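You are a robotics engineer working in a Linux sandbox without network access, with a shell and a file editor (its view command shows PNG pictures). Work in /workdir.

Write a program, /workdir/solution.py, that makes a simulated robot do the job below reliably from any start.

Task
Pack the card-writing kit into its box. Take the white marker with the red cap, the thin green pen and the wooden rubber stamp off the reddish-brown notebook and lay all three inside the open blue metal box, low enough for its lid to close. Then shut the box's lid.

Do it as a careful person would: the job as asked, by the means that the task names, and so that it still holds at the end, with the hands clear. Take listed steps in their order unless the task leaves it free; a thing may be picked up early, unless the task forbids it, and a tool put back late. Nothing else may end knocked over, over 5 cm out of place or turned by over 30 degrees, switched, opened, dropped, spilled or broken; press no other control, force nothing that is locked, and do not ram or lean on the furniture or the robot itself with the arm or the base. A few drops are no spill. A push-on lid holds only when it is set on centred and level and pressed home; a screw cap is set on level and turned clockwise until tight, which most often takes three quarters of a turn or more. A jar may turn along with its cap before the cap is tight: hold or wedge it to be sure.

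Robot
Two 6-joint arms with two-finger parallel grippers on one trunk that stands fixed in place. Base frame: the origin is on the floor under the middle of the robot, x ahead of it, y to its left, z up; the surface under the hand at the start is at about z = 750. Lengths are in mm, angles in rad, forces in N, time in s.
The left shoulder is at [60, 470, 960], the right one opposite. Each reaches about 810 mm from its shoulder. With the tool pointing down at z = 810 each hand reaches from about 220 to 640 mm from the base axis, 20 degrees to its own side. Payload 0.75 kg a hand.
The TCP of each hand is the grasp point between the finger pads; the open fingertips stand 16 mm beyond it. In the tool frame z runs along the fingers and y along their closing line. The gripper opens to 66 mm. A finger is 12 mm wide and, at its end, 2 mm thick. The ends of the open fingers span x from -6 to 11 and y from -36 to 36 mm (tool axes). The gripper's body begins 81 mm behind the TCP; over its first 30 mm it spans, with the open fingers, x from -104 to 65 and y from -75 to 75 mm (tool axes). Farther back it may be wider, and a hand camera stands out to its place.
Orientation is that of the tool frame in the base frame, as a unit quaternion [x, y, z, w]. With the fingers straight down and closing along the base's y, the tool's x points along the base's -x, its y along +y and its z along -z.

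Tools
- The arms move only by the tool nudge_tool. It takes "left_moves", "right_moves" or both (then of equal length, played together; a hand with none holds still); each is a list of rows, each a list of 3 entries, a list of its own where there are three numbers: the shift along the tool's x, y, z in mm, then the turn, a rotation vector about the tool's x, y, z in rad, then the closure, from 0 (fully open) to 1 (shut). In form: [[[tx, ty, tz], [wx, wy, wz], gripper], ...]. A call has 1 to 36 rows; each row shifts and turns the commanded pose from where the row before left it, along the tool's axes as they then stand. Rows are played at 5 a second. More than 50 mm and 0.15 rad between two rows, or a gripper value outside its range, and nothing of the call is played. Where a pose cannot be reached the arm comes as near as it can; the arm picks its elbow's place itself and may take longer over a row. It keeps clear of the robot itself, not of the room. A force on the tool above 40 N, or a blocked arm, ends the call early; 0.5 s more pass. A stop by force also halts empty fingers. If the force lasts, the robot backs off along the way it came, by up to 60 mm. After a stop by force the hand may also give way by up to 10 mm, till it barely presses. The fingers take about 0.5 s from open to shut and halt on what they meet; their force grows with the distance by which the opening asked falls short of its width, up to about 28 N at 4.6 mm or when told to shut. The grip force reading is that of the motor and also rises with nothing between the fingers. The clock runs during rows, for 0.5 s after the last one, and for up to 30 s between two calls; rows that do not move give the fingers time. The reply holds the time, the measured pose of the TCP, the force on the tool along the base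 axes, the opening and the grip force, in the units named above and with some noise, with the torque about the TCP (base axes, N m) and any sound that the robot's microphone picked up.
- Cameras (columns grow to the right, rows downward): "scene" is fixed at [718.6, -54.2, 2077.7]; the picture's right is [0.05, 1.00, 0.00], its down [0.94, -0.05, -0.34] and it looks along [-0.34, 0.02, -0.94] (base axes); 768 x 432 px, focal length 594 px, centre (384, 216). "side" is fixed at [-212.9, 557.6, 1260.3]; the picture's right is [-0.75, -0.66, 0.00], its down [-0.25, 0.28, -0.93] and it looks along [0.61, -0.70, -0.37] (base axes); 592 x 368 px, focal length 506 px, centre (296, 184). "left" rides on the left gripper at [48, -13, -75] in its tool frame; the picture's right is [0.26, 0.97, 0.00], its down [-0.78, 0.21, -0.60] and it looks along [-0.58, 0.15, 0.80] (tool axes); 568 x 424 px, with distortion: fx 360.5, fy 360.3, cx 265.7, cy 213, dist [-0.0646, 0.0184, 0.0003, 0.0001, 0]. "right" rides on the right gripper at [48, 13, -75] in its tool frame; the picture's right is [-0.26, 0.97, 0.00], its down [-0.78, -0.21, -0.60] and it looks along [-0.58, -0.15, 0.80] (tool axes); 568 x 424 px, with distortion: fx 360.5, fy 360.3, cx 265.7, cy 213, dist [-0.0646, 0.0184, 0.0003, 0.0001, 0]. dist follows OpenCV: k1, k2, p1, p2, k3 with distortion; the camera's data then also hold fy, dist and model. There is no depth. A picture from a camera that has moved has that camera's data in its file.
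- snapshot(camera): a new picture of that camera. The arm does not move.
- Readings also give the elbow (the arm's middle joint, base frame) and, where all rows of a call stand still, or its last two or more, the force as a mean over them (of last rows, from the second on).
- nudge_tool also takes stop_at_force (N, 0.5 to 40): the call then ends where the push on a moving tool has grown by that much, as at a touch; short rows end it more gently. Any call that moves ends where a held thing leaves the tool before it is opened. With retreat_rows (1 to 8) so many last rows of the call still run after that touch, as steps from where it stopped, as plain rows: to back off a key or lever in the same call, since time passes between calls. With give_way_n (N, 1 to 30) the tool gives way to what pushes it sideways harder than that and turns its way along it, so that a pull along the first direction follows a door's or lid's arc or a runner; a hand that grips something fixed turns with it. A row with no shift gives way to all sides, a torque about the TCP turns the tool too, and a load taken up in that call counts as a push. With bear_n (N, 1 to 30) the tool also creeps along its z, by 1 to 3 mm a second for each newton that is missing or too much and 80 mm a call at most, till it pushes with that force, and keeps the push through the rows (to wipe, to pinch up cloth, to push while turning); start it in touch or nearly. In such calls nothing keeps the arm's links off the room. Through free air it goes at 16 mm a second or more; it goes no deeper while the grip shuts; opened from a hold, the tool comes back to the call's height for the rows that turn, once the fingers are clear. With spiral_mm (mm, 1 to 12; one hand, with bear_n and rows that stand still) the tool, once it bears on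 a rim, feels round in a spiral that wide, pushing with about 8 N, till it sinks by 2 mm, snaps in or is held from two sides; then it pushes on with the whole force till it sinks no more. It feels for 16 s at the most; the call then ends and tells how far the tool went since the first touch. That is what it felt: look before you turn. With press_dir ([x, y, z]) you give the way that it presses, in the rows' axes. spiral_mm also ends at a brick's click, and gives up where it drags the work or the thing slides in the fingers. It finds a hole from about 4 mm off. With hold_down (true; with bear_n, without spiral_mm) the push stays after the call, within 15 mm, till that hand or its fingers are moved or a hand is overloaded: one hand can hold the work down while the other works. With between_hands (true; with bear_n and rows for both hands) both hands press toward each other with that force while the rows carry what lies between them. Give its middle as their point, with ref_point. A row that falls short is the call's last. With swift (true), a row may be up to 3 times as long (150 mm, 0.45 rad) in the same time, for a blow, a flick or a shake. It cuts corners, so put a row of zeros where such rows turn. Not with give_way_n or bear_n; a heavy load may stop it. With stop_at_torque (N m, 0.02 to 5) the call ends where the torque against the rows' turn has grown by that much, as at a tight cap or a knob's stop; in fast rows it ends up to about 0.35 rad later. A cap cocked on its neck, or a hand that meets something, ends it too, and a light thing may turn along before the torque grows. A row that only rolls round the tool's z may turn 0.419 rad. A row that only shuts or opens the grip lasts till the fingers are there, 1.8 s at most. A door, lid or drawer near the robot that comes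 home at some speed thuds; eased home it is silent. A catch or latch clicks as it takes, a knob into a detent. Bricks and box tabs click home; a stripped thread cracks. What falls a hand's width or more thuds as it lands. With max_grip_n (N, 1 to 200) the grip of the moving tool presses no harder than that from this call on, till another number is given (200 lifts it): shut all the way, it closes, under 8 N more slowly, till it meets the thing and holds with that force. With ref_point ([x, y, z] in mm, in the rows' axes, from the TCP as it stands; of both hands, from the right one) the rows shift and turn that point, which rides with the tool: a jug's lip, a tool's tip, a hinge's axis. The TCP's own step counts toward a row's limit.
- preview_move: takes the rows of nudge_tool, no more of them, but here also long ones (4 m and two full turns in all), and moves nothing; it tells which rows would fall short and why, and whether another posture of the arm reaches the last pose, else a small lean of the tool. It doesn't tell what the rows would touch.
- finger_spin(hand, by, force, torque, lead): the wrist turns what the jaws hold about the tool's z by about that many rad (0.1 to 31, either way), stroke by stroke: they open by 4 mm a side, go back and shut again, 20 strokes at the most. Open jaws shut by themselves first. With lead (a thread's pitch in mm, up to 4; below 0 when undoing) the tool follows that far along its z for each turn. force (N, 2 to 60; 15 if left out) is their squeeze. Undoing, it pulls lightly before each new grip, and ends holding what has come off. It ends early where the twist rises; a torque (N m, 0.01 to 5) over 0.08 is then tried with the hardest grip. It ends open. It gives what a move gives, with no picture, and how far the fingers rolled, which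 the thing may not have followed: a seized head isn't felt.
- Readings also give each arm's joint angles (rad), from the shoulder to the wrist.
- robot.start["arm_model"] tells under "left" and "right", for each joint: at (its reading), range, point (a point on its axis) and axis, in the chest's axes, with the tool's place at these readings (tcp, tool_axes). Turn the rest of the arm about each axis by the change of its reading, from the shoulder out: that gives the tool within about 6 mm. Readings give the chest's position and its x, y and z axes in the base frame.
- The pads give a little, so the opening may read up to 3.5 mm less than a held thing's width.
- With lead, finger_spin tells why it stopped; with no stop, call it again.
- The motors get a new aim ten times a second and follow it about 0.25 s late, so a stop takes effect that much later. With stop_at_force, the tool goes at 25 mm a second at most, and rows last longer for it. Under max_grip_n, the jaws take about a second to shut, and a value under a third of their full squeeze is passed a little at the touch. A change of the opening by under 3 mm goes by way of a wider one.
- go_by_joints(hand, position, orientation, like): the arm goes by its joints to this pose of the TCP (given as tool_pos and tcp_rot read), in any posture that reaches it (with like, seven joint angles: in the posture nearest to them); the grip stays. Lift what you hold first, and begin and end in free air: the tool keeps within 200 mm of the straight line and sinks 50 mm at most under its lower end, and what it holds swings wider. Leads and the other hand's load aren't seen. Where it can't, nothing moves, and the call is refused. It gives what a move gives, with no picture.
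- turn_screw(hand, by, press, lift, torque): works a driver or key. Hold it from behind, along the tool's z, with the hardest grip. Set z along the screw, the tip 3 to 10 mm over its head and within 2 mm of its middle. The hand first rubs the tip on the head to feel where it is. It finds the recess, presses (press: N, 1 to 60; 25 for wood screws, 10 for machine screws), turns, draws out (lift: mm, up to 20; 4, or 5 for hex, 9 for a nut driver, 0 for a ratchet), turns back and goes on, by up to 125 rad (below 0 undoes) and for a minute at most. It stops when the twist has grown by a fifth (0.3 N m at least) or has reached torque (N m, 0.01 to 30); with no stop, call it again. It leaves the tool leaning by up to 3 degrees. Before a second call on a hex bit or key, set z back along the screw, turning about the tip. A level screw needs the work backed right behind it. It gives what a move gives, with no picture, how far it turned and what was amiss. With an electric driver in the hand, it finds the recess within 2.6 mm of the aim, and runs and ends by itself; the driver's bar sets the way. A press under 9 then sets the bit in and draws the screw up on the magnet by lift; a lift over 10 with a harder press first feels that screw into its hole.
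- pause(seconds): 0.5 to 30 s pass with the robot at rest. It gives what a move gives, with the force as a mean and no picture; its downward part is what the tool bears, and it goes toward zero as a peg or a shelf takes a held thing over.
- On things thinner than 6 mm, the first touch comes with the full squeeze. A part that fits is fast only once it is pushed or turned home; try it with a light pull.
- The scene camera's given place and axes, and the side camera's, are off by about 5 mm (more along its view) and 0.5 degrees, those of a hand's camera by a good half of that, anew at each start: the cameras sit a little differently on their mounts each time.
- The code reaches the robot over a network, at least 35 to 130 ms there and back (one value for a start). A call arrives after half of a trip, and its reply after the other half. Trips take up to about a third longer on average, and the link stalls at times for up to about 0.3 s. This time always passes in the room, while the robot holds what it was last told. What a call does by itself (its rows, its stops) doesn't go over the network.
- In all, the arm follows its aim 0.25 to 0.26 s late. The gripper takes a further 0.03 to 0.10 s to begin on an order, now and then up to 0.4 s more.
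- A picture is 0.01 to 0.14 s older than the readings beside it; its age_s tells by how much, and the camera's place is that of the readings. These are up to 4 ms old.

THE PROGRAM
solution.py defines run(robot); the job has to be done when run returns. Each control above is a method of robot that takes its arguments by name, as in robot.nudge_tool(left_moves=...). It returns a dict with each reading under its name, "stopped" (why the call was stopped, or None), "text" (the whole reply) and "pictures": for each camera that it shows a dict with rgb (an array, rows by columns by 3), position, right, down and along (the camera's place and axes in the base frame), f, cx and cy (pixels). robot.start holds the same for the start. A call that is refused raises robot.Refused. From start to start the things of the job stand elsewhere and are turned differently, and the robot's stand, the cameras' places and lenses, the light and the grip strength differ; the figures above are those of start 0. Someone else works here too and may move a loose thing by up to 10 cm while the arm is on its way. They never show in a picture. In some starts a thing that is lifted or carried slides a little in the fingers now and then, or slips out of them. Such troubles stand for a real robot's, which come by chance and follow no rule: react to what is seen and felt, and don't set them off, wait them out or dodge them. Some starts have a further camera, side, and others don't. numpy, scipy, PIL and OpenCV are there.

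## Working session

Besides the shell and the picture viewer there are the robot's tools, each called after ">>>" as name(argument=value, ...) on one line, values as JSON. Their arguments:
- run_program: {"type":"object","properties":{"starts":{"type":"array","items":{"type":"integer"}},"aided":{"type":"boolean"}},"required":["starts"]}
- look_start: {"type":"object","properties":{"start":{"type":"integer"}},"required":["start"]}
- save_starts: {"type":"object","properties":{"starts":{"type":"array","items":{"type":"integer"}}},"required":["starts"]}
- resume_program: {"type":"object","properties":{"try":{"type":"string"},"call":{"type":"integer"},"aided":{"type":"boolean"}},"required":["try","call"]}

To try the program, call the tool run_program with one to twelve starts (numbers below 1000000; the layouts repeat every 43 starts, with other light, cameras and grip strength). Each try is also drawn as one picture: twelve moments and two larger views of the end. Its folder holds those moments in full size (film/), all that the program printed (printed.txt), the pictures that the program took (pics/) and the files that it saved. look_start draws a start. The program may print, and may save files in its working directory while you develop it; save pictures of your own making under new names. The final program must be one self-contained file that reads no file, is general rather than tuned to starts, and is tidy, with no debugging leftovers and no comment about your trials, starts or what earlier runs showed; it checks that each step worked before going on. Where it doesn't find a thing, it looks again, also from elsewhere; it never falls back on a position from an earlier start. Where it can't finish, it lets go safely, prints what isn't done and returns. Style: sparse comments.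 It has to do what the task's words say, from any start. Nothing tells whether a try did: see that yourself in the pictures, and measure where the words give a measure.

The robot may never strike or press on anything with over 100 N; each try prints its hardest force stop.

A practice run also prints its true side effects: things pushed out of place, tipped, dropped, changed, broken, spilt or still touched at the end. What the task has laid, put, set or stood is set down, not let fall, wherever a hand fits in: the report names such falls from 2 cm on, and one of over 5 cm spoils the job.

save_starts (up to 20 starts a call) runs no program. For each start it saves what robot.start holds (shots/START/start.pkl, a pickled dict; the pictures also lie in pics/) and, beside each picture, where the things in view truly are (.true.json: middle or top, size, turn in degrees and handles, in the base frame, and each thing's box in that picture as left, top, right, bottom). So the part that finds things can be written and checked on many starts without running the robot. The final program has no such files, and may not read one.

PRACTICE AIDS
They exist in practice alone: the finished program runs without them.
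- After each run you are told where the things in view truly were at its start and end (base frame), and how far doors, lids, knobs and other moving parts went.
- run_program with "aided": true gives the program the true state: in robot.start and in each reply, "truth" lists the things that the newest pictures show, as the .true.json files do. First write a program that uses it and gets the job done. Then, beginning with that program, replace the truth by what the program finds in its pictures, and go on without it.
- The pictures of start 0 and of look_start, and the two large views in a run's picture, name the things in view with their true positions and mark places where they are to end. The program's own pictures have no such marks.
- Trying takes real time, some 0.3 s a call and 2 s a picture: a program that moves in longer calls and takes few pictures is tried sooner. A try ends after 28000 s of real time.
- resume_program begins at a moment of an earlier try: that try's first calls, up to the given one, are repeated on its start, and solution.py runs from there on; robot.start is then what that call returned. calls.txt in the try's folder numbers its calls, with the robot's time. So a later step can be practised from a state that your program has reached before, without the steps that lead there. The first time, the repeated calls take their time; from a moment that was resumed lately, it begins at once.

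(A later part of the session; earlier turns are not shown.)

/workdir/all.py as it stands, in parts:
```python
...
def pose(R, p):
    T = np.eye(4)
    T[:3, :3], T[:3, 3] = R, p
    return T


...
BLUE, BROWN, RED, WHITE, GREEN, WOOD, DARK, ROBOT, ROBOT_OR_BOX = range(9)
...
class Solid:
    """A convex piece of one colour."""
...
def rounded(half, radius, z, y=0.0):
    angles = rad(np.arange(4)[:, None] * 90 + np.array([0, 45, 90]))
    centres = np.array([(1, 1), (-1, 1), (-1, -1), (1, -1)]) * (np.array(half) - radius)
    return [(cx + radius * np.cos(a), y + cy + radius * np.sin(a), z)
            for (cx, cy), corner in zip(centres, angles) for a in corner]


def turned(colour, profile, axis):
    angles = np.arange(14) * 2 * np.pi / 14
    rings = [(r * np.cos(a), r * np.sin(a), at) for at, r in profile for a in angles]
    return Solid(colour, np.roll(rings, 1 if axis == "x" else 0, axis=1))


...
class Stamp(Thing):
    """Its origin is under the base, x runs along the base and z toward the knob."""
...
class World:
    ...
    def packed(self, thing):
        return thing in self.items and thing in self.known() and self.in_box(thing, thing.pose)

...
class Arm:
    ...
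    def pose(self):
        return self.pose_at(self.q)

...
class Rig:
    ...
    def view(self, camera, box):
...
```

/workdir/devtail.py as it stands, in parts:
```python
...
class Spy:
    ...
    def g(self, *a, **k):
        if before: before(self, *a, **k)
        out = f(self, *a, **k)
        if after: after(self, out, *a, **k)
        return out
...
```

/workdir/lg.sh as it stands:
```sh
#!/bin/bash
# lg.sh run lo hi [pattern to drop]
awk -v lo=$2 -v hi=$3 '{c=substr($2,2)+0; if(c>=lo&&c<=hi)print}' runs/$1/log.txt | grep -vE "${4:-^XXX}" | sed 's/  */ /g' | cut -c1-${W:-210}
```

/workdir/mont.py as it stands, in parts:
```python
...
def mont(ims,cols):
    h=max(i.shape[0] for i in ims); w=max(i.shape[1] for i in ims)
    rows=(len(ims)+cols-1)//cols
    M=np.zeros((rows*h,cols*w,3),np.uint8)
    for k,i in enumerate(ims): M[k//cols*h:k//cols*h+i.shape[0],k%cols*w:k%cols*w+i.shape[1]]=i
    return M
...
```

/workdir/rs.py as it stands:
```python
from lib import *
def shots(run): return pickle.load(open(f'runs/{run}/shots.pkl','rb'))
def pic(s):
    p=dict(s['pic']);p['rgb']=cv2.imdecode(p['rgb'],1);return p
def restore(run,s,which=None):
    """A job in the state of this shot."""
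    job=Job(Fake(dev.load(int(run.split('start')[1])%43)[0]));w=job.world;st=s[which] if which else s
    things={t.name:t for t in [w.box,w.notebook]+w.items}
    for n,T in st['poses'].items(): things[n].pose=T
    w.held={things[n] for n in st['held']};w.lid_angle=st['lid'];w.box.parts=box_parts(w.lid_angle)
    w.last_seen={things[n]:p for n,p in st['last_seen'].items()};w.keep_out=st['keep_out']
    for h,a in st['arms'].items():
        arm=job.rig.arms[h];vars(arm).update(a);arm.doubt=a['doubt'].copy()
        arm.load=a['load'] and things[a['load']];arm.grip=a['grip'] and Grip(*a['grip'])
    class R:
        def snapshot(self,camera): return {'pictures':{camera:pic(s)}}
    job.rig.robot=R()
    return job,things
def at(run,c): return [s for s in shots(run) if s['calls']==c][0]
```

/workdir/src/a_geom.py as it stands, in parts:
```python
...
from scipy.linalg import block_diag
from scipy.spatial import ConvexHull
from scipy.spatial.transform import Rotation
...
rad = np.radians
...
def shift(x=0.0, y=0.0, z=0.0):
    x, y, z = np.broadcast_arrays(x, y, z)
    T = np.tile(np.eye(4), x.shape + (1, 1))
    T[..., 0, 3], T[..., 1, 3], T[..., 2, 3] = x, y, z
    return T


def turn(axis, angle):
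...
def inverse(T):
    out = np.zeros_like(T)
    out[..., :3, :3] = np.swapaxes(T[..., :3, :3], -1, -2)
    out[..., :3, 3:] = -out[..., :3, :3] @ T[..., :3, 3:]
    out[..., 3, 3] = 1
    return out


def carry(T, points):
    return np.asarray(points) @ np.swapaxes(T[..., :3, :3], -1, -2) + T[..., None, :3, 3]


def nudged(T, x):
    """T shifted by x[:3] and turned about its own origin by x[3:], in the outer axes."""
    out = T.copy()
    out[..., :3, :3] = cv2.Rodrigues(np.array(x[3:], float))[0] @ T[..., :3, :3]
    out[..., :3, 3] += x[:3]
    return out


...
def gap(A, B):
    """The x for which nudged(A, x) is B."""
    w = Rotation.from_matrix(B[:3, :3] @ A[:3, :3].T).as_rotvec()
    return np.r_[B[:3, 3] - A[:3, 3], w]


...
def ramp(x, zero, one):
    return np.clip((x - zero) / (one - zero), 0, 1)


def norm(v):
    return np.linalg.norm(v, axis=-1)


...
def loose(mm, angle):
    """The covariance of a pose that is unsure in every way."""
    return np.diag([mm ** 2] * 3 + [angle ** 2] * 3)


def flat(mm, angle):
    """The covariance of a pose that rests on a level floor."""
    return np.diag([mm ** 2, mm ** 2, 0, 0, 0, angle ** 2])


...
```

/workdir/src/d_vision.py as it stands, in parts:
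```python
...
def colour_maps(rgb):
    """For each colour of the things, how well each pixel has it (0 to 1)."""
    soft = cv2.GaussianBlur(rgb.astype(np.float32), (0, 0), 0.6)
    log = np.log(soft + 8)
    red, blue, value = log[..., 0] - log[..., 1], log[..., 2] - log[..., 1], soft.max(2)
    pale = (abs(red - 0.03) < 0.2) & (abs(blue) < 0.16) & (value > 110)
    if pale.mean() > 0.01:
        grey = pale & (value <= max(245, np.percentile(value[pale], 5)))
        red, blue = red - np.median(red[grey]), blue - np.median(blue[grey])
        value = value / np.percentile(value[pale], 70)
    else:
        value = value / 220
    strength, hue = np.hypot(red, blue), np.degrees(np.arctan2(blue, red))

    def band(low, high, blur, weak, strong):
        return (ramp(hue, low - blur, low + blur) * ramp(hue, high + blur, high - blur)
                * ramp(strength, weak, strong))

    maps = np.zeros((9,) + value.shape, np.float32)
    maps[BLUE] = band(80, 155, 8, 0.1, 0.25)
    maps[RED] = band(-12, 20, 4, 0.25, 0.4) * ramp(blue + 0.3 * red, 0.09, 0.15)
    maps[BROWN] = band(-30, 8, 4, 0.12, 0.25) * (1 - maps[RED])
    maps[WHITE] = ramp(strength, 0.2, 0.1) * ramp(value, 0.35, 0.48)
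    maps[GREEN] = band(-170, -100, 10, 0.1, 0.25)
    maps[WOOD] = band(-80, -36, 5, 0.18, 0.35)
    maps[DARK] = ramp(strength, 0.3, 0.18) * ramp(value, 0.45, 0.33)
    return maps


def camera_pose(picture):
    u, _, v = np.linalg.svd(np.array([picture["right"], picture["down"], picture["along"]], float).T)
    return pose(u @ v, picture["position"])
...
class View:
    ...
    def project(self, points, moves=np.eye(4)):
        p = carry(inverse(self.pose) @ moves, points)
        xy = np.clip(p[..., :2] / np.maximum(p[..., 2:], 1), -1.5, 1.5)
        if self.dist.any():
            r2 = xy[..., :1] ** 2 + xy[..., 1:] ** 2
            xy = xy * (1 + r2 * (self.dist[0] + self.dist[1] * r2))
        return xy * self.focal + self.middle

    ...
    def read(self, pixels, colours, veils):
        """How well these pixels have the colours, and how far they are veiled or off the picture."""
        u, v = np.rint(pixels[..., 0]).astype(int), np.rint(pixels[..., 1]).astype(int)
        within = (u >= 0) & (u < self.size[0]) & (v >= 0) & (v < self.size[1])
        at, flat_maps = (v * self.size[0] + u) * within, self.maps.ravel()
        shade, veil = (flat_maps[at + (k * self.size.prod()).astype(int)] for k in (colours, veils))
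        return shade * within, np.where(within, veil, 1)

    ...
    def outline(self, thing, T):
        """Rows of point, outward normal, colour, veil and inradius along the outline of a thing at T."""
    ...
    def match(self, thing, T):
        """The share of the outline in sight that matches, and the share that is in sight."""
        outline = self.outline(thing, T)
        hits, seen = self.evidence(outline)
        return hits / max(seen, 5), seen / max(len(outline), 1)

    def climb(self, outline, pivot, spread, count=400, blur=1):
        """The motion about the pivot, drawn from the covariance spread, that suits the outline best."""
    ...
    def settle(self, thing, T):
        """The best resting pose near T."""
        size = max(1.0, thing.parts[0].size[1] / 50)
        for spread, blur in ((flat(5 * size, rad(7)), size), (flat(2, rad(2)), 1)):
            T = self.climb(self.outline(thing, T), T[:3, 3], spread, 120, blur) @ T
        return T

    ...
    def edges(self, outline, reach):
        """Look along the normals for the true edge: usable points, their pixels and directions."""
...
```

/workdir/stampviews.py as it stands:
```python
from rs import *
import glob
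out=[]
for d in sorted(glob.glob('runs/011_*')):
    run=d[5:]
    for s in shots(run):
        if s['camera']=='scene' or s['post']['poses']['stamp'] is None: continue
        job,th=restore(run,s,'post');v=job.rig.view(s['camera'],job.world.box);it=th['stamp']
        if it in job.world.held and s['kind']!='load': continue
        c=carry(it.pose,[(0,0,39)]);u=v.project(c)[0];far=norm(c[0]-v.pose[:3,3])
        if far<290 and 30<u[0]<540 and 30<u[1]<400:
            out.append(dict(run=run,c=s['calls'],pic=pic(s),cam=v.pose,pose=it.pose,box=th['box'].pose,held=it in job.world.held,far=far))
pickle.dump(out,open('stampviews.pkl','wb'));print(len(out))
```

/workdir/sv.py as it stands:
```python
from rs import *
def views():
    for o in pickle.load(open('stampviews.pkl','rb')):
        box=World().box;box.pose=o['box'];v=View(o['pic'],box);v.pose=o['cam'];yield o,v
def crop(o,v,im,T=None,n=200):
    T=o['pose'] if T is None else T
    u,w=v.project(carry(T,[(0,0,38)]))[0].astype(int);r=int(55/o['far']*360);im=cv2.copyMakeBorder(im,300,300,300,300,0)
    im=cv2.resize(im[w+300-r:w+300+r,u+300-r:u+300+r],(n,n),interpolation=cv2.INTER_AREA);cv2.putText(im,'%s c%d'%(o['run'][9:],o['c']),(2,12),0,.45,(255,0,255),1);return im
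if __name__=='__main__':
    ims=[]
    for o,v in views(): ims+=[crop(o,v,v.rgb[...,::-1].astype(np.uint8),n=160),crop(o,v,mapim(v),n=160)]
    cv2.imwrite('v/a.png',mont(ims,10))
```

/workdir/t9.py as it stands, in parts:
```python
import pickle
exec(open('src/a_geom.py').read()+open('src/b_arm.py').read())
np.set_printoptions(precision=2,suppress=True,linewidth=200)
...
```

View /workdir/v/a.png

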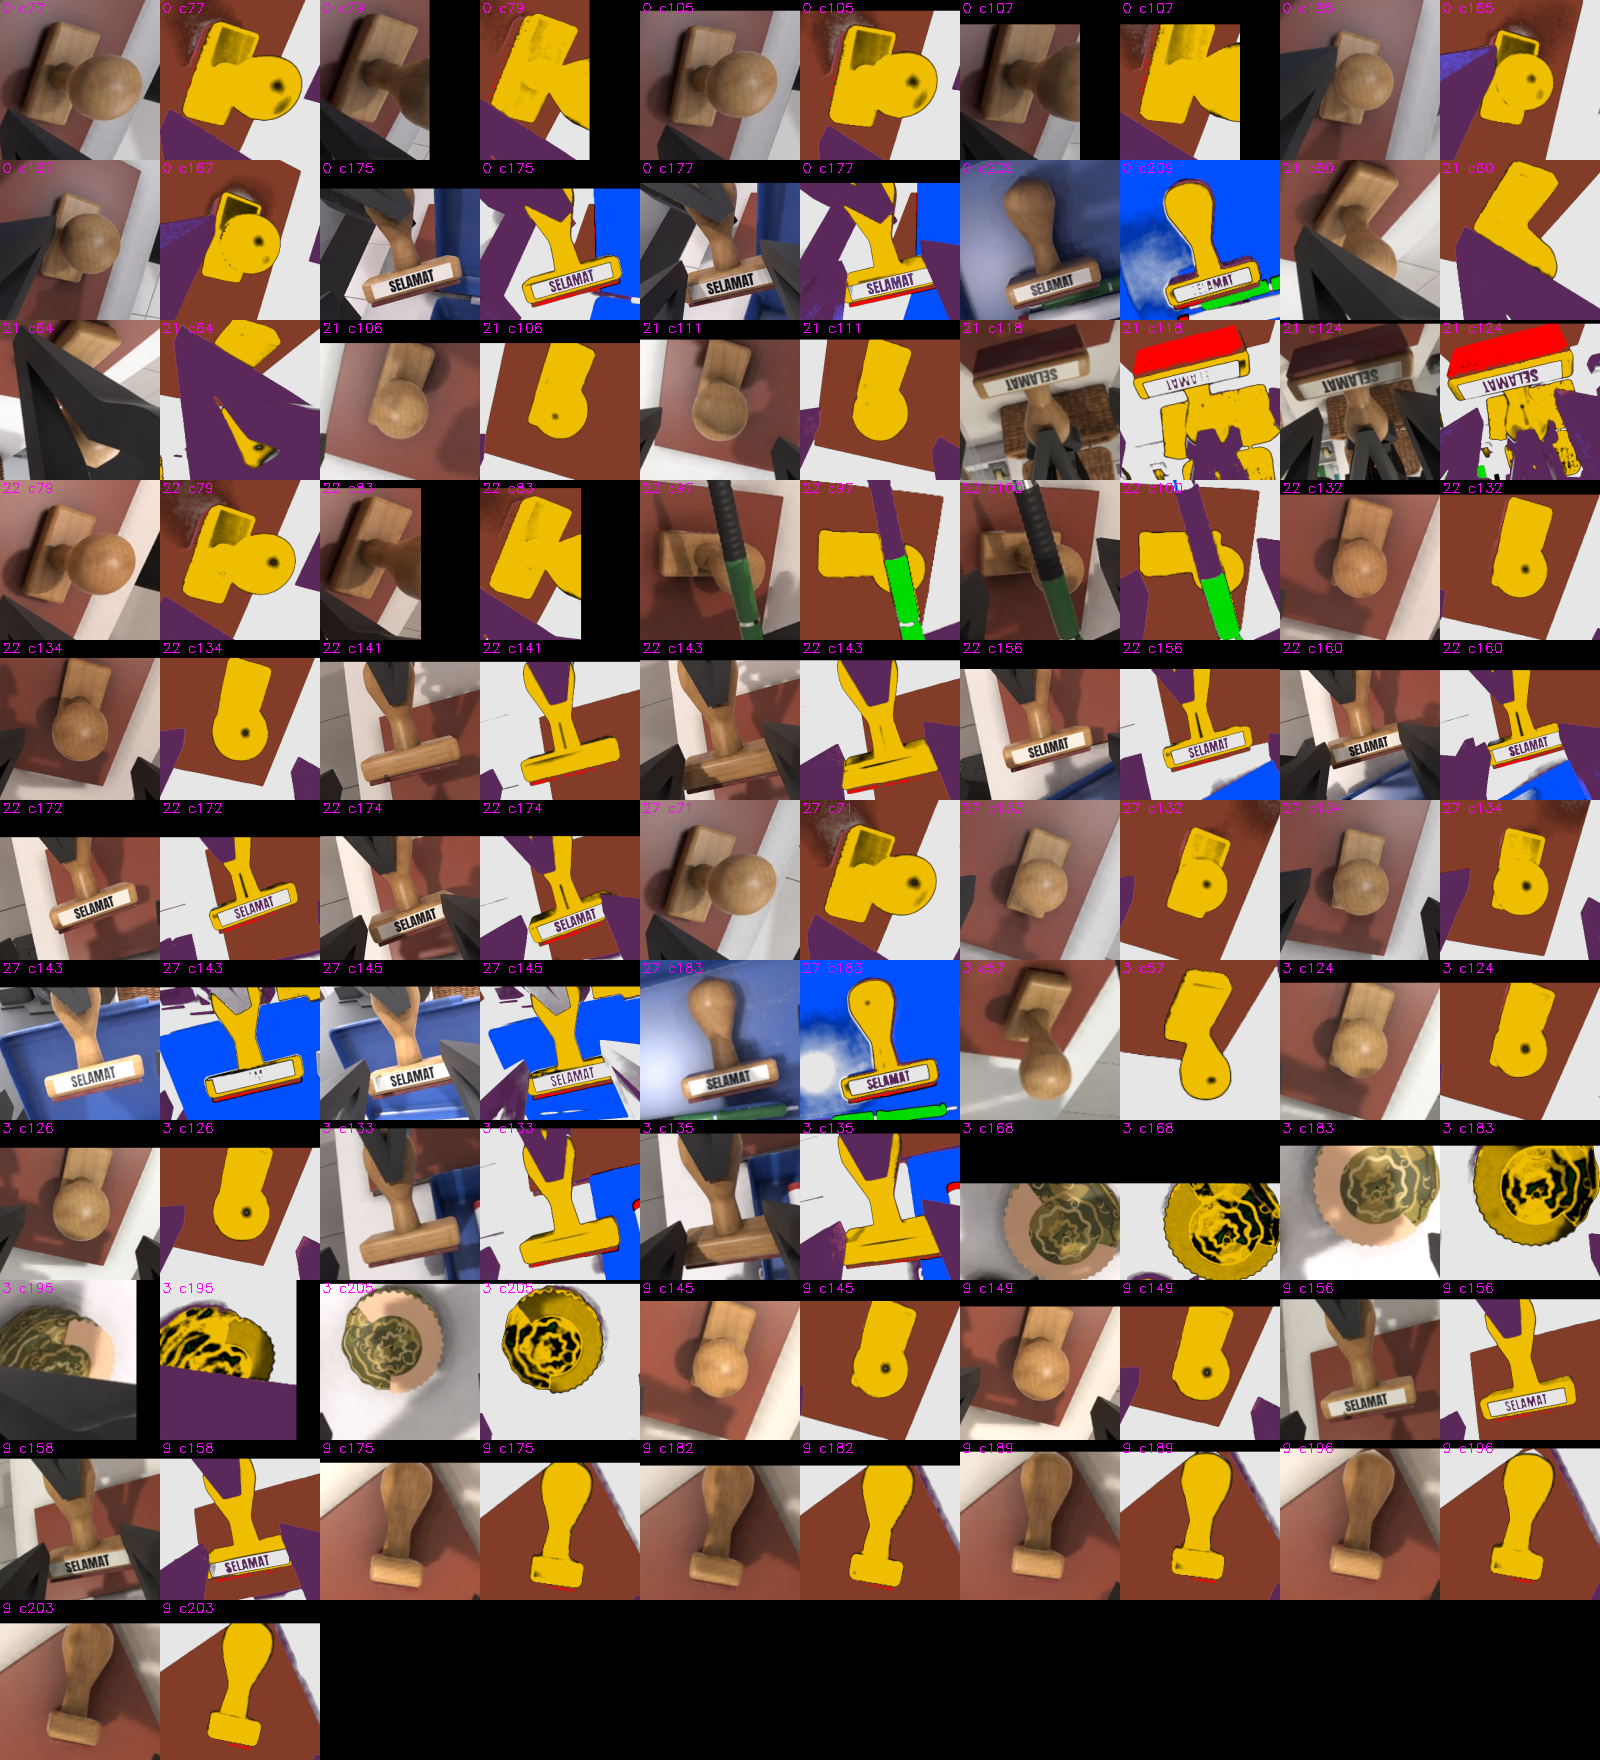

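```bash
cd /workdir && cp -r src src_v2 && python3 - <<'E'
import re
p='src/d_vision.py';s=open(p).read()
s=s.replace("""    maps[DARK] = ramp(strength, 0.3, 0.18) * ramp(value, 0.45, 0.33)
    return maps
""","""    maps[DARK] = ramp(strength, 0.3, 0.18) * ramp(value, 0.45, 0.33)
    # The stamp's label and highlights count as wood.
    solid = binary_erosion(binary_fill_holes(maps[WOOD] > 0.25))
    maps[WOOD, solid], maps[DARK, solid] = 1, 0
    return maps
""")
open(p,'w').write(s)
p='src/a_geom.py';s=open(p).read()
s=s.replace("from scipy.spatial import ConvexHull","from scipy.ndimage import binary_erosion, binary_fill_holes\nfrom scipy.spatial import ConvexHull")
open(p,'w').write(s)
E
cat > fitstamp.py <<'E'
from sv import *
ZK=[45,52,57,62,67,72,76]
def parts(p):
    a,b,z0,z1,e,c,r1,r2,zn=p[:9]
    base=rounded((a-e,b-e),c-e/2,z0)+rounded((a,b),c,z0+e)+rounded((a,b),c,z1-e)+rounded((a-e,b-e),c-e/2,z1)
    return [Solid(WOOD,base),turned(WOOD,[(z1,r1),(zn,r2)],'z'),turned(WOOD,[(zn,r2)]+list(zip(ZK,p[9:16]))+[(p[16],1.5)],'z')]
p=np.array([31,16,4,19,2,3,9,7,34,11.5,14.5,15.5,15.5,14.3,11.5,7,78.])
data=[(o,v) for o,v in views() if not(o['run']=='011_start3' and o['c']>150) and (o['run'],o['c']) not in (('011_start21',118),('011_start21',124),('011_start21',64),('011_start22',97),('011_start22',100))]
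st=Stamp();st.step=3
for o,v in data:
    st.parts=parts(p)
    if o['run']=='011_start9' and o['c']>170:
        w=World();best=None
        for yaw in range(0,360,15):
            T=shift(*carry(o['pose'],[(0,0,39)])[0][:2],764)@turn('z',rad(yaw))@st.rests[2];T=shift(*(o['pose'][:2,3]*0+carry(o['pose'],[(0,0,39)])[0][:2]-carry(T,[(0,0,39)])[0][:2]))@T
            T=v.settle(st,v.settle(st,T));m=v.match(st,T)[0]
            if best is None or m>best[0]:best=m,T
        o['pose']=best[1]
    for sc,bl in((1,2),(.3,1)): o['pose']=v.climb(v.outline(st,o['pose']),carry(o['pose'],[(0,0,40)])[0],loose(4,rad(4))*sc*(1 if o['held'] else .2),800,bl)@o['pose']
    o['prior']=o['pose']
free=[i for i in range(len(p)) if i not in(0,)]
for it in range(8):
    P=parts(p);dP=[parts(p+0.2*np.eye(len(p))[i]) for i in free];st.parts=P
    A=np.diag(np.r_[[1/1.5**2]*len(free)]);A[0,0]=A[-1,-1]=20;g=np.zeros(len(free));g[0]=20*(p[1]-16);g[-1]=20*(p[16]-78);rs=[]
    for o,v in data:
        T=o['pose'];out=v.outline(st,T);pts,pix,ac=v.edges(out,12 if it<3 else 6)
        if len(pts)<15: continue
        idx=[np.argmin(norm(out[:,:3]-q)) for q in pts];n=out[idx,3:6];L=carry(inverse(T),pts);nl=n@T[:3,:3]
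        scale=((v.project(pts+0.1*n)-v.project(pts))*ac).sum(1)*10
        r=((v.project(pts)-pix)*ac).sum(1)/scale
        k=np.argmin([abs((q.corners@nl.T).max(0)-(L*nl).sum(1))+abs((q.planes[:,:3]@L.T+q.planes[:,3:]).max(0)) for q in P],0)
        sup=lambda Q:np.array([(q.corners@nl.T).max(0) for q in Q])[k,np.arange(len(k))]
        Js=np.stack([(sup(Q)-sup(P))/0.2 for Q in dP],1);Jp=np.c_[n,np.cross(pts-T[:3,3],n)]
        wgt=1/((1.0 if it<3 else .4)**2+r**2);S=np.linalg.inv(loose(8,rad(10)) if o['held'] or o['c']>170 else loose(2,rad(1))+flat(3,rad(3)))
        H=Jp.T@(Jp*wgt[:,None])+S;B=Jp.T@(Js*wgt[:,None]);gp=Jp.T@(wgt*r)+S@gap(o['prior'],T)
        A+=Js.T@(Js*wgt[:,None])-B.T@np.linalg.solve(H,B);g+=Js.T@(wgt*r)-B.T@np.linalg.solve(H,gp);o['sys']=H,B,gp;rs.append(r)
    d=-np.linalg.solve(A,g);p[free]+=d
    for o,v in data:
        if 'sys' in o: H,B,gp=o.pop('sys');o['pose']=nudged(o['pose'],-np.linalg.solve(H,gp+B@d))
    print(it,p,'%.2f'%np.median(abs(np.concatenate(rs))),len(np.concatenate(rs)))
st.parts=parts(p);ims=[]
for o,v in data:
    st.pose=o['pose'];im=v.rgb[...,::-1].astype(np.uint8).copy()
    for u,w in v.project(v.outline(st,st.pose)[:,:3]): cv2.circle(im,(int(u*16),int(w*16)),16,(0,255,255),-1,cv2.LINE_AA,4)
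    ims.append(crop(o,v,im,n=230))
    if o['run']=='011_start9' and o['c']>170 or o['c'] in(209,183): print(o['run'],o['c'],o['pose'][2].round(3).tolist())
cv2.imwrite('v/a.png',mont(ims,7));pickle.dump({(o['run'],o['c']):o['pose'] for o,v in data},open('stampposes.pkl','wb'))
E
timeout 500 python3 fitstamp.py
```

```text
0 [31.  15.3  4.8 18.4  1.5  2.9  8.5  7.8 33.3 10.3 13.6 15.5 15.8 15.  12.4  7.1 78. ] 0.90 3258
1 [31.  15.   4.8 17.9  1.3  2.2  9.3  7.1 32.8 10.3 13.6 15.4 15.9 15.4 12.9  7.2 77.9] 0.40 3324
2 [31.  15.   5.2 18.1  1.4  2.   8.8  7.8 32.8 10.3 11.4 15.4 16.  15.6 13.3  7.4 77.8] 0.28 3303
3 [31.  14.9  4.9 17.9  1.3  1.7  9.2  7.4 32.5 10.3 11.4 15.3 16.1 15.6 13.4  7.2 77.7] 0.24 3261
4 [31.  14.8  4.7 17.8  1.3  1.6  9.5  7.1 32.6 10.3 11.4 15.3 16.2 15.6 13.4  7.2 77.7] 0.20 3270
5 [31.  14.8  4.7 17.8  1.3  1.5  9.8  6.9 32.7 10.3 11.4 15.2 16.2 15.6 13.5  7.3 77.7] 0.18 3272
6 [31.  14.8  4.8 17.9  1.3  1.5 10.   6.6 33.2 10.3 11.4 15.2 16.2 15.7 13.6  7.4 77.6] 0.18 3283
7 [31.  14.8  4.9 17.9  1.3  1.5 10.2  6.5 33.5 10.3 11.4 15.2 16.2 15.7 13.6  7.6 77.6] 0.18 3288
011_start0 209 [-0.025, -0.998, -0.055, 767.429]
011_start27 183 [0.036, 0.997, -0.071, 769.177]
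011_start9 175 [-0.947, 0.0, -0.32, 799.074]
011_start9 182 [-0.949, 0.001, -0.314, 798.022]
011_start9 189 [-0.945, -0.009, -0.327, 798.797]
011_start9 196 [-0.943, -0.006, -0.333, 798.311]
011_start9 203 [-0.948, -0.007, -0.32, 799.641]
```

View /workdir/v/a.png

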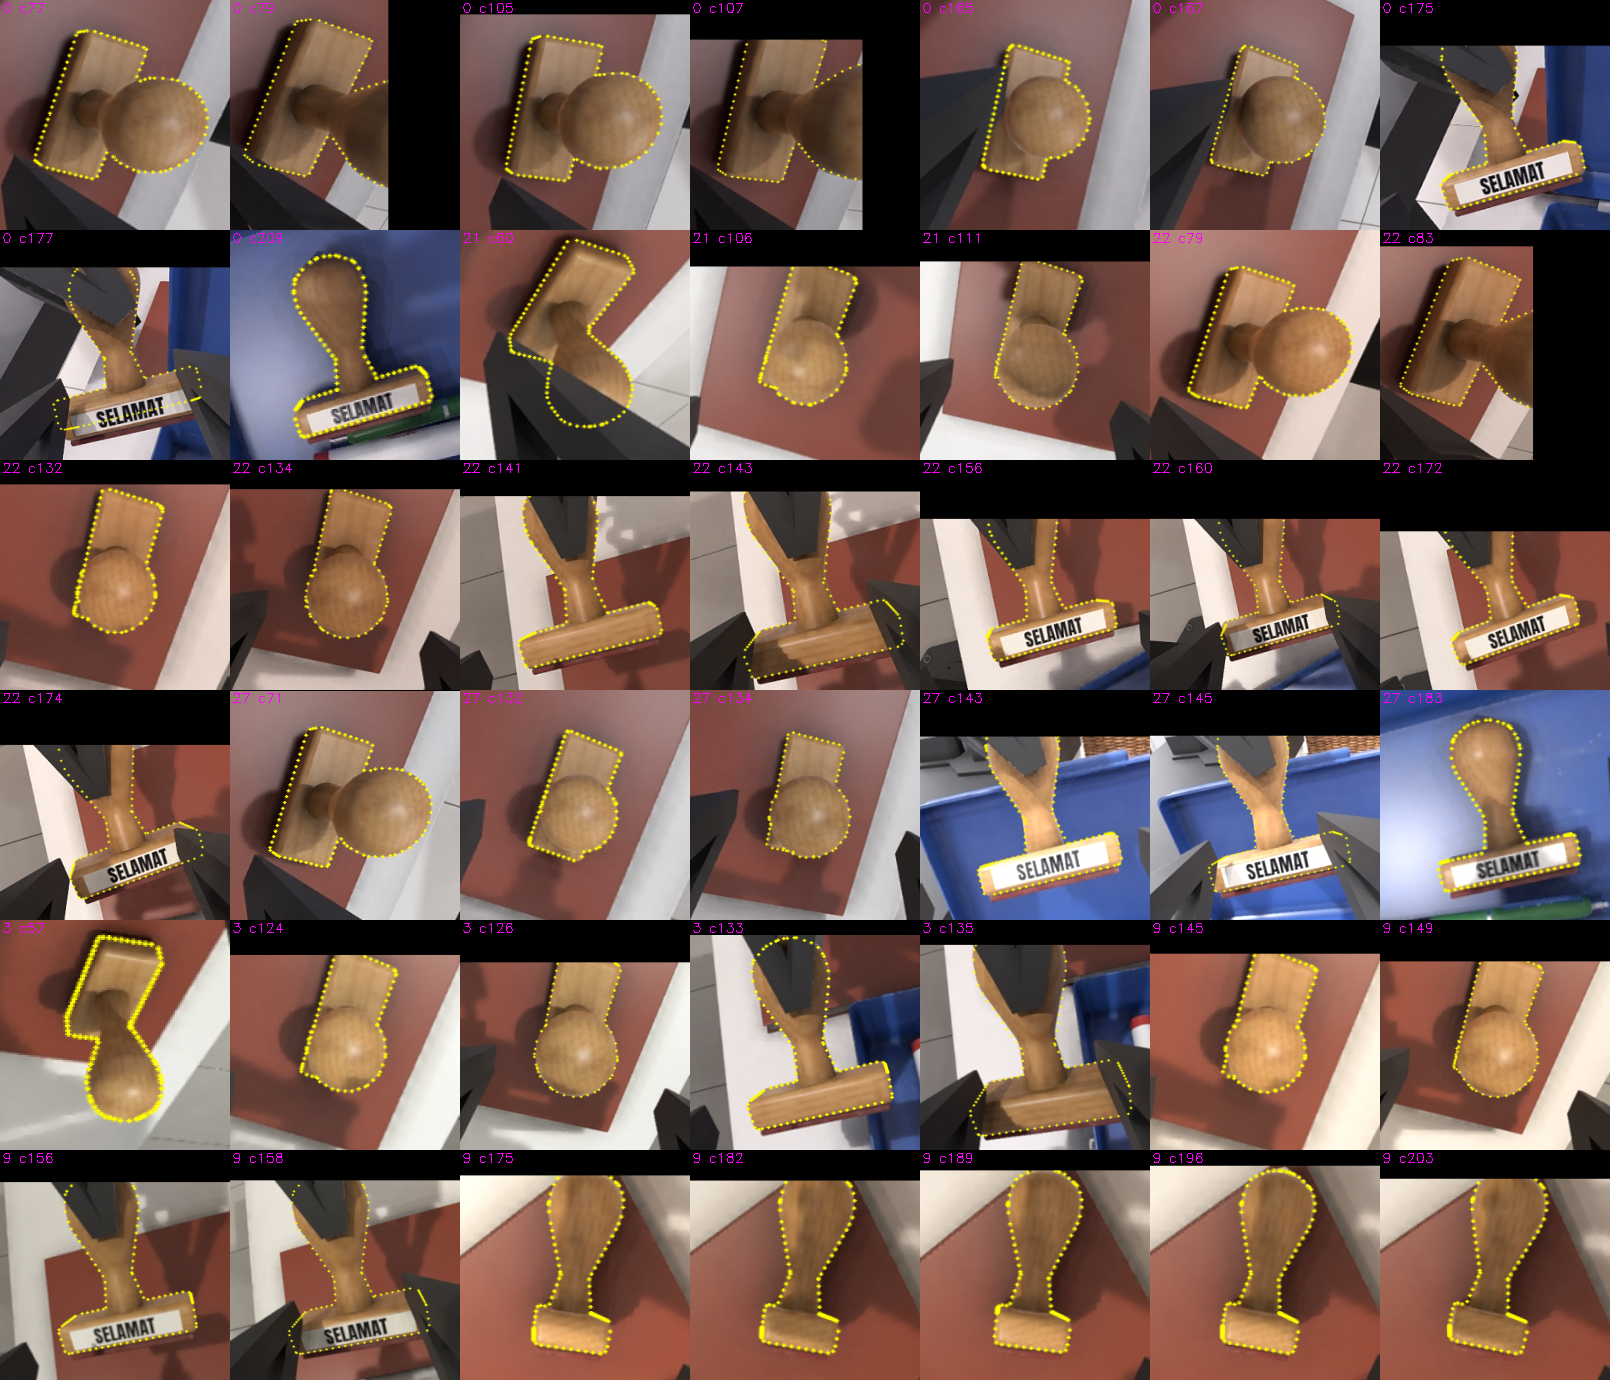

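```bash
cd /workdir && python3 - <<'E'
import glob,re,numpy as np
for kind in ('step','opening'):
    out=[]
    for f in sorted(glob.glob('runs/011_*/log.txt')):
        L=open(f).read().split('\n')
        for i,l in enumerate(L[:-1]):
            if 'follow' not in l: continue
            if kind=='step' and 'step' in L[i+1] or kind=='opening' and ' load ' in L[i-1] and not any(' load ' in x for x in L[i+1:i+7]):
                m=np.array(re.search(r'miss \[(.*?)\]',l).group(1).split(),float);out.append(round(float(np.linalg.norm(m[:3])),1))
    print(kind,sorted(out))
E
sed -e 's/stampviews.pkl/rodviews.pkl/' > /dev/null < stampviews.py; cat > fitrod.py <<'E'
from rs import *
import glob
def mk(name,p):
    if name=='pen': return [turned(GREEN,[(p[0],p[1]),(p[2],p[3]),(p[4],p[5])],'x'),turned(DARK,[(-54,4.6),(p[0],5.3)],'x')]
    return [turned(RED,[(p[0],p[1]),(p[0]+3.5,p[2]),(p[3],p[4])],'x'),turned(WHITE,[(p[3]+2,p[5]),(p[6],p[5])],'x'),turned(RED,[(p[6],p[7]),(p[8],p[9])],'x')]
for name,p in (('pen',np.array([-19.5,5.2,60,5.2,63,4])),('marker',np.array([-67.5,7,9,-21,9.4,9,60,9,67.5,8.3]))):
    data=[]
    for d in sorted(glob.glob('runs/011_*')):
        run=d[5:]
        for s in shots(run):
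            if s['camera']=='scene' or s['post']['poses'][name] is None: continue
            job,th=restore(run,s,'post');it=th[name];held=it in job.world.held;a=job.rig.arms[s['camera']]
            if held and (s['kind']!='load') or norm(it.pose[:3,3]-(a.pose@a.mount)[:3,3])>240: continue
            v=job.rig.view(s['camera'],job.world.box);sh,se=v.match(it,it.pose)
            if sh>.6 and se>.3 and not job.world.packed(it):
                v.maps=v.maps.astype(np.float16);data.append(dict(v=v,pose=it.pose,prior=it.pose,held=held,tag=(run,s['calls'])))
    it.step=3;p0=p.copy()
    for k in range(6):
        P=mk(name,p);dP=[mk(name,p+0.2*e) for e in np.eye(len(p))];it.parts=P;A=np.eye(len(p))/1.;g=A@(p-p0);rs=[]
        for o in data:
            v,T=o['v'],o['pose'];out=v.outline(it,T);pts,pix,ac=v.edges(out,6)
            if len(pts)<15: continue
            idx=[np.argmin(norm(out[:,:3]-q)) for q in pts];n=out[idx,3:6];L=carry(inverse(T),pts);nl=n@T[:3,:3]
            r=((v.project(pts)-pix)*ac).sum(1)/(((v.project(pts+0.1*n)-v.project(pts))*ac).sum(1)*10)
            kk=np.argmin([abs((q.corners@nl.T).max(0)-(L*nl).sum(1))+abs((q.planes[:,:3]@L.T+q.planes[:,3:]).max(0)) for q in P],0)
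            sup=lambda Q:np.array([(q.corners@nl.T).max(0) for q in Q])[kk,np.arange(len(kk))]
            Js=np.stack([(sup(Q)-sup(P))/0.2 for Q in dP],1);Jp=np.c_[n,np.cross(pts-T[:3,3],n)]
            wgt=.3/(.4**2+r**2);S=np.linalg.inv(loose(8,rad(6)) if o['held'] else loose(.7,rad(.5))+flat(3,rad(3)))
            H=Jp.T@(Jp*wgt[:,None])+S;B=Jp.T@(Js*wgt[:,None]);gp=Jp.T@(wgt*r)+S@gap(o['prior'],T)
            A+=Js.T@(Js*wgt[:,None])-B.T@np.linalg.solve(H,B);g+=Js.T@(wgt*r)-B.T@np.linalg.solve(H,gp);o['sys']=H,B,gp;rs.append(r)
        d=-np.linalg.solve(A,g);p=p+d
        for o in data:
            if 'sys' in o: H,B,gp=o.pop('sys');o['pose']=nudged(o['pose'],-np.linalg.solve(H,gp+B@d))
    print(name,len(data),p.round(2).tolist(),'%.2f'%np.median(abs(np.concatenate(rs))))
    print('  depth change of held:',[round(float(gap(o['prior'],o['pose'])[:3]@o['v'].pose[:3,2]),1) for o in data if o['held']])
    print('  z change of lying:',[round(float(gap(o['prior'],o['pose'])[2]),1) for o in data if not o['held']])
E
timeout 550 python3 fitrod.py
```

```text
step [0.9, 1.4, 1.4, 1.5, 1.7, 1.7, 1.9, 2.0, 2.0, 2.4, 2.4, 2.4, 2.5, 2.5, 2.7, 2.8, 2.8, 2.8, 3.0, 3.0, 3.1, 3.2, 3.2, 3.4, 3.7, 4.4, 5.4, 6.3, 6.4, 6.9, 8.2, 9.3, 12.2, 12.8]
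opening [0.9, 2.2, 2.8, 2.9, 3.1, 3.9, 4.1, 4.2, 4.6, 6.7, 7.1, 11.1, 11.2, 11.7, 14.1, 17.0, 20.9]
pen 42 [-19.43, 5.01, 60.08, 4.83, 62.65, 3.71] 0.15
  depth change of held: [-3.3, -7.1, -0.9, -2.3, 2.6, -2.6, -6.7, -7.4, -4.2, -9.2]
  z change of lying: [-0.2, -0.1, -0.0, 0.0, -0.2, -0.1, -0.0, 0.1, 0.0, 0.0, -0.0, 0.2, -0.1, -0.1, -0.1, 0.2, 0.0, -0.0, -0.1, 0.2, 0.2, 0.0, 0.0, 0.0, 0.0, -0.0, 0.0, -0.0, 0.0, -0.0, -0.0, 0.1]
marker 23 [-68.02, 6.89, 9.06, -20.63, 9.39, 8.52, 59.87, 8.99, 67.96, 8.47] 0.12
  depth change of held: [-1.0, -3.0, 0.9, -1.9, 1.0, -1.0, -2.6]
  z change of lying: [-0.3, -0.4, -0.2, -0.0, -0.0, 0.2, -0.2, 0.2, -0.1, 0.6, -0.0, -0.0, -0.2, 0.1, 0.3, 0.6]
```

```bash
cd /workdir && python3 - <<'E'
import glob,re,numpy as np
for kind in ('step','opening'):
    for f in sorted(glob.glob('runs/011_*/log.txt')):
        L=open(f).read().split('\n');what=''
        for i,l in enumerate(L[:-1]):
            if 'PLAN' in l: what=' '.join(l.split()[3:5])
            if 'SET_DOWN' in l: what+=' set'
            if 'follow' not in l: continue
            if kind=='step' and 'step' in L[i+1] or kind=='opening' and ' load ' in L[i-1] and not any(' load ' in x for x in L[i+1:i+7]):
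                m=np.array(re.search(r'miss \[(.*?)\]',l).group(1).split(),float)
                if np.linalg.norm(m[:3])>5: print(kind,f[9:16],what,' '.join(l.split()[1:])[:130])
E
```

```text
step start0/ marker left set c55 follow r (462 -142 774) tilt13 yaw-0 miss [-1.6 -2.7 -5.6 -0.7 0.2 -0.2] w 14.8 F [2.7, 3.9, 5.0]
step start21 marker left set c38 follow l (430 -7 792) tilt13 yaw165 miss [ 2.5 -1.8 11.8 -1. -0.9 -0. ] w 16.9 F [2.7, -2.9, 5.7]
step start21 stamp left set c139 follow r (415 -43 788) tilt15 yaw-46 miss [ 1.8 -1.5 5.8 0.3 -0.7 -0.3] w 17.5 F [0.2, -0.3, 3.6]
step start22 marker left c15 follow l (475 89 791) tilt1 yaw89 miss [ 1.7 -1.1 5. -0.5 -0.5 -0.2] w 46.0 F [5.3, -5.0, 4.7]
step start27 marker left c14 follow l (424 199 792) tilt16 yaw90 miss [ 4.7 -4.1 5.4 -0.8 -1. -0.3] w 45.8 F [-9.2, 7.0, 4.0]
step start27 pen left set c106 follow r (355 -55 784) tilt1 yaw18 miss [ 1.2 1.3 9.1 0.8 -0.7 -0.1] w 8.5 F [1.3, 4.6, 5.1]
step start27 stamp left set set c168 follow r (391 -4 790) tilt29 yaw-72 miss [-1. 4.6 11.9 1.3 0.4 -0.6] w 14.9 F [-10.7, -12.3, 17.8]
step start9/ pen left c85 follow l (350 53 793) tilt15 yaw-90 miss [ 0.9 -0.1 6.8 0. -0.4 0. ] w 38.6 F [0.9, 0.3, 4.7]
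opening start0/ stamp left c178 follow r (308 -50 887) tilt61 yaw-63 miss [14.5 -8.8 0.9 0.1 -0.4 -1.4] w 43.5 F [-5.9, -26.0, 9.4]
opening start21 stamp left c125 follow r (393 63 896) tilt50 yaw90 miss [ 2.8 0.6 6.5 0.5 -0.5 -0.3] w 42.9 F [-13.5, -16.3, 1.7]
opening start22 marker left c41 follow r (396 55 901) tilt49 yaw1 miss [-0.1 2.7 10.8 0.9 -0.5 -0.1] w 46.0 F [-13.7, -16.4, 1.4]
opening start22 stamp left c144 follow r (352 66 889) tilt47 yaw-91 miss [13.9 -1.2 15.6 1.4 -1.3 -1. ] w 43.3 F [-8.0, -22.6, 11.7]
opening start22 stamp left c175 follow r (342 73 882) tilt34 yaw-84 miss [-1.3 3. 5.8 0.5 -0.1 -0. ] w 42.9 F [-11.0, -17.2, 4.8]
opening start27 stamp left c146 follow r (352 -3 989) tilt76 yaw-65 miss [ 9.5 -6.7 1.5 -0.2 -0.1 -1.1] w 43.0 F [-10.5, -20.1, 3.0]
opening start3/ stamp left c136 follow r (349 9 874) tilt45 yaw-91 miss [10.1 -1.4 9.8 0.9 -1.2 -0.5] w 43.1 F [-7.3, -20.1, 11.4]
opening start9/ stamp left c159 follow r (353 52 892) tilt50 yaw-92 miss [ 8.6 -2.5 6.8 0.8 -0.6 -0.8] w 43.0 F [-7.6, -18.7, 8.6]
```

```bash
cd /workdir && ./lg.sh 011_start21 29 42 "survey|truth" | cut -c1-140; echo; ./lg.sh 011_start22 32 47 "survey|truth|look|load" | cut -c1-140; echo;  ./lg.sh 011_start27 99 110 "survey|truth|look|load" | cut -c1-140; sed -n 30,34p runs/011_start21/calls.txt | cut -c1-200; ls runs/011_start21 | grep -v jpg
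```

```text
 49.9 c29 follow l (458 162 851) tilt2 yaw-90 miss [-0.8 2. -4.7 0.4 0.2 0.4] w 17.3 F [-0.5, 0.5, -9.1]
 49.9 c29 SET_DOWN left
 59.7 c30 follow l (430 -7 916) tilt12 yaw165 miss [ 2.4 -1.8 7.4 -0.3 -0.5 -0.1] w 17.2 F [-22.6, 23.0, -5.6]
 62.9 c32 follow l (426 -3 835) tilt11 yaw164 miss [ -1.7 2. -13.8 0.9 0.7 -0.3] w 17.2 F [7.3, -7.1, 3.9]
 64.7 c33 follow l (427 -4 842) tilt12 yaw165 miss [-1. 0.8 -7.1 0.7 0.7 0.3] w 17.2 F [-8.5, 9.3, -6.9]
 66.2 c34 follow l (426 -4 839) tilt12 yaw165 miss [ -2. 1.5 -10.1 0.7 0.7 -0.3] w 17.2 F [25.7, -28.5, -2.4]
 67.8 c35 follow l (431 -7 854) tilt12 yaw165 miss [ 3.2 -1.7 5. -0.4 -0.6 0.1] w 17.2 F [-4.1, 3.2, -7.7]
 69.3 c36 follow l (427 -7 850) tilt12 yaw165 miss [-1. -1.5 1.7 -0.4 -0.2 -0.2] w 16.9 F [10.4, -10.4, -5.1]
 73.4 c38 follow l (430 -7 792) tilt13 yaw165 miss [ 2.5 -1.8 11.8 -1. -0.9 -0. ] w 16.9 F [2.7, -2.9, 5.7]
 74.5 c39 step -3.0 [430.1 -7.1 789.4] F [2.7, -3.1, 4.5]
 75.5 c40 step -3.0 [430. -6.7 786.6] F [3.0, -4.0, 4.6]
 76.5 c41 step -3.0 [429.4 -6. 782.3] F [-5.4, 5.2, 3.7]
 77.6 c42 step -3.0 [430. -6.8 780.7] F [3.5, -5.5, 4.9]

 63.3 c32 follow l (339 58 889) tilt55 yaw-180 miss [-1. 0. 3.3 -0.4 -0.7 0. ] w 15.4 F [11.6, -8.9, -7.6]
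 66.8 c33 follow r (390 -8 932) tilt49 yaw-0 miss [-1. -0.1 -1.3 -0.3 0.5 -0.1] w 66.0 F [-12.5, -11.8, 1.9]
 70.3 c35 follow r (393 31 908) tilt48 yaw-1 miss [ 0.1 1.6 -2.1 0. 0.7 -0.5] w 46.0 F [-12.0, -15.5, 2.6]
 71.7 c36 follow r (395 27 905) tilt48 yaw-1 miss [ 2. -2.1 -5.8 -0.6 -0.2 -0. ] w 46.0 F [12.2, 12.5, -1.3]
 73.3 c37 follow r (393 30 907) tilt48 yaw-1 miss [-0.1 1. -3.1 -0.1 0.6 -0.5] w 46.0 F [-2.2, -3.3, -8.4]
 74.7 c38 follow r (394 27 907) tilt48 yaw-1 miss [ 0.3 -1.7 -3. -0.1 0.2 0.1] w 46.0 F [13.1, 16.9, -5.9]
 76.3 c39 follow r (395 29 911) tilt48 yaw-1 miss [ 2. 0.1 0.2 -0.2 -0.3 0.1] w 46.0 F [0.0, 0.5, -7.4]
 79.8 c41 follow r (396 55 901) tilt49 yaw1 miss [-0.1 2.7 10.8 0.9 -0.5 -0.1] w 46.0 F [-13.7, -16.4, 1.4]
 81.4 c42 follow r (396 51 888) tilt48 yaw1 miss [-0. -1.5 -2.5 -0.8 -0.3 0.4] w 46.0 F [-4.1, -2.9, 2.3]
 83.0 c43 follow r (396 51 888) tilt48 yaw1 miss [ 0.5 -1. -2.4 -0.3 0. 0. ] w 46.0 F [3.4, 3.4, -0.9]
 84.4 c44 follow r (395 53 888) tilt48 yaw1 miss [-1.1 0.6 -1.7 -0. 0. 0. ] w 46.0 F [1.2, 1.0, -4.0]
 85.8 c45 follow r (397 53 891) tilt49 yaw1 miss [1. 0.7 0.7 0.2 0. 0. ] w 46.0 F [-6.0, -5.4, -6.5]
 87.3 c46 opening r 0 14.2 33.1
 87.3 c46 HOLD right off [-1.3 1.6 -0.5 -0.3 0. 0.1]
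 89.1 c47 opening l 34.4 34.4 0.1

189.7 c100 follow r (355 -57 840) tilt1 yaw18 miss [ 1.5 -0.9 -3.1 -0.6 -0. -0.3] w 8.5 F [2.0, 3.5, 6.0]
191.3 c101 follow r (352 -56 837) tilt1 yaw19 miss [-2. -0.5 -6. -0.4 0.5 -0.1] w 8.5 F [10.3, 13.8, -0.2]
192.9 c102 follow r (353 -57 839) tilt1 yaw19 miss [-0.2 -0.7 -4.1 -0.3 0.4 0.1] w 8.5 F [-2.7, -2.0, -2.4]
194.2 c103 follow r (352 -56 840) tilt0 yaw19 miss [-1.1 -0.3 -3. -0.2 0.3 0.1] w 8.5 F [15.4, 18.8, -1.3]
195.6 c104 follow r (353 -57 843) tilt0 yaw18 miss [-0.6 -1.4 -0.4 -0.2 -0.1 -0.3] w 8.5 F [3.2, 4.4, -2.6]
201.0 c106 follow r (355 -55 784) tilt1 yaw18 miss [ 1.2 1.3 9.1 0.8 -0.7 -0.1] w 8.5 F [1.3, 4.6, 5.1]
201.9 c107 step -3.0 [353.6 -55.5 778.9] F [-5.0, -8.0, 5.0]
202.9 c108 step -3.0 [354.3 -55.2 777.3] F [0.2, 1.1, 5.0]
203.8 c109 step -3.0 [353.9 -55.5 773.6] F [-2.9, -3.0, 4.8]
204.8 c110 step -3.0 [353.9 -55.7 770.7] F [-2.0, -3.6, 6.1]
30 59.7 s nudge_tool
31 59.9 s snapshot
32 62.9 s nudge_tool
33 64.7 s nudge_tool
34 66.2 s nudge_tool
calls.txt
film
film.png
log.txt
pics
printed.txt
shots.pkl
solution.py
```

```bash
cd /workdir && ls runs/010_start3 | grep -v jpg; ls *.py | tr '\n' ' '; grep -ln "FRICTION\|friction" *.py; tail -60 runs/010_start3/solution.py | cut -c1-170
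```

```text
calls.txt
data.pkl
film
film.png
log.txt
pics
printed.txt
shots.pkl
solution.py
all.py build.py dev.py devtail.py exp1.py exphead.py fitrod.py fitstamp.py lib.py mkresume.py mock.py mont.py ov.py rs.py solution.py stampviews.py study.py sv.py t1.py t2.py t3.py t4.py t5.py t6.py t7.py t8.py t9.py tab.py tab2.py u1.py u2.py u3.py u4.py u5.py u6.py w1.py w2.py w3.py w4.py w5.py w6.py w7.py all.py
mock.py
solution.py
w3.py
    keep(v, w.known(), 'scene')
wrap(Job, 'survey', _pre, _survey)
def _ml0(job, giver, taker): _S['was'] = giver.pose @ inverse(giver.grip.pose)
def _ml(job, out, giver, taker):
    it = giver.load; say('load', out, it.name, 'moved', six(gap(_S['was'], it.pose)), '%.2f/%.2f' % _S['view'].match(it, it.pose)); keep(_S['view'], [it] + job.world.know
wrap(Job, 'measure_load', _ml0, _ml)
def _follow(rig, out, arm, path, speed): say('   follow', arm.hand[0], desc(arm.pose), 'miss', six(gap(tool_pose(arm.hand, path[-1]), arm.reading)), 'dq', np.degrees(arm.
wrap(Rig, 'follow', after=_follow)
wrap(Rig, 'push_aim', after=lambda rig, out, arm, o: say('   step', o, arm.pose[:3, 3], 'F', _S['last'][arm.hand + '_force']))
wrap(Rig, 'set_opening', after=lambda rig, out, arm, o: say('   opening', arm.hand[0], o, arm.width, _S['last'][arm.hand + '_gripper_force']))
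def _fetch(p, out, item):
    arm, pick, m = out; say('PLAN', item.name, arm.hand, 'pick %.0f' % pick.score, desc(pick.pose), 'pass %.0f %s' % (m.score, desc(m.giver_pose)) if m else '')
wrap(Planner, 'fetching', after=_fetch)
for _n in ('pick', 'pass_over', 'place'):
    wrap(Job, _n, before=lambda job, arm, *a, _n=_n: say(_n.upper(), arm.hand))
_ti = Trouble.__init__
def _trouble(self, *a): say('TROUBLE', *a); print('%.0f TROUBLE' % _S['t'], *a); Exception.__init__(self, *a)
Trouble.__init__ = _trouble
_run = run
def run(robot):
    t0 = time.time(); faulthandler.dump_traceback_later(2400, exit=True, file=_LOG)
    try: _run(Spy(robot))
    except Exception: say(traceback.format_exc()); print(traceback.format_exc()[-600:])
    finally:
        faulthandler.cancel_dump_traceback_later(); pickle.dump(_S["shots"], open('shots.pkl', 'wb')); print('sim %.0f s, real %.0f s, %d calls' % (_S['t'], time.time() -

def sample_poses(job, arm, v, rng):
    out = []
    for k in range(1500):
        roll = rng.choice([0, 0, 12, 45, 55]) * -SIDE[arm.hand]
        P = shift(rng.uniform(280, 470), rng.uniform(-80, 200) * SIDE[arm.hand], rng.uniform(870, 1000)) @ turn('x', rad(roll)) @ turn('z', rng.uniform(-np.pi, np.pi)) @ 
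        if job.planner.comfort(arm, P[None], 66)[0] < 25: continue
        v.pose = P @ arm.mount
        uv = np.concatenate([v.project(v.outline(t, t.pose)[:, :3]) for t in (job.world.box, job.world.notebook)])
        if ((uv[:, 1] > 0) & (uv[:, 1] < 300) & (abs(uv[:, 0] - 270) < np.where(uv[:, 1] < 110, 270, 120))).sum() < 70: continue
        out.append(P)
        if len(out) == 16: break
    return out

def _run(robot):
    job = Job(robot); rig = job.rig; job.overview(); rng = np.random.default_rng(int(robot.start['left_tool_pos'][0]))
    data, servo = [], []
    play = Rig.play
    def logged(self, arm, aims):
        a0 = arm.aim.copy(); play(self, arm, aims); r = _S['last']
        servo.append((arm.hand, a0, np.array(aims), arm.q.copy(), r[arm.hand + '_force'], r[arm.hand + '_torque'], r[arm.hand + '_joint angles']))
    Rig.play = logged
    try:
        for arm in rig.arms.values():
            for n, P in enumerate(sample_poses(job, arm, _S['view'], rng)):
                try: job.travel(arm, P)
                except Trouble: continue
                if n % 4 == 0:
                    for k in range(3): rig.follow(arm, arm.joints(nudged(arm.pose, np.r_[rng.normal(0, 4, 3), 0, 0, 0])[None])[0], 12)
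                arm.spread = arm.spread + loose(6, rad(1))
                job.look(arm)
                data.append(dict(hand=arm.hand, reading=arm.reading, q=arm.q, error=arm.error, pic=_S['pic'][1], mount=arm.mount, lead=arm.aim - arm.q, n=len(servo), box=
            job.park(arm)
    finally:
        pickle.dump((data, servo), open('data.pkl', 'wb')); _S['shots'] = _S['shots'][:1]
```

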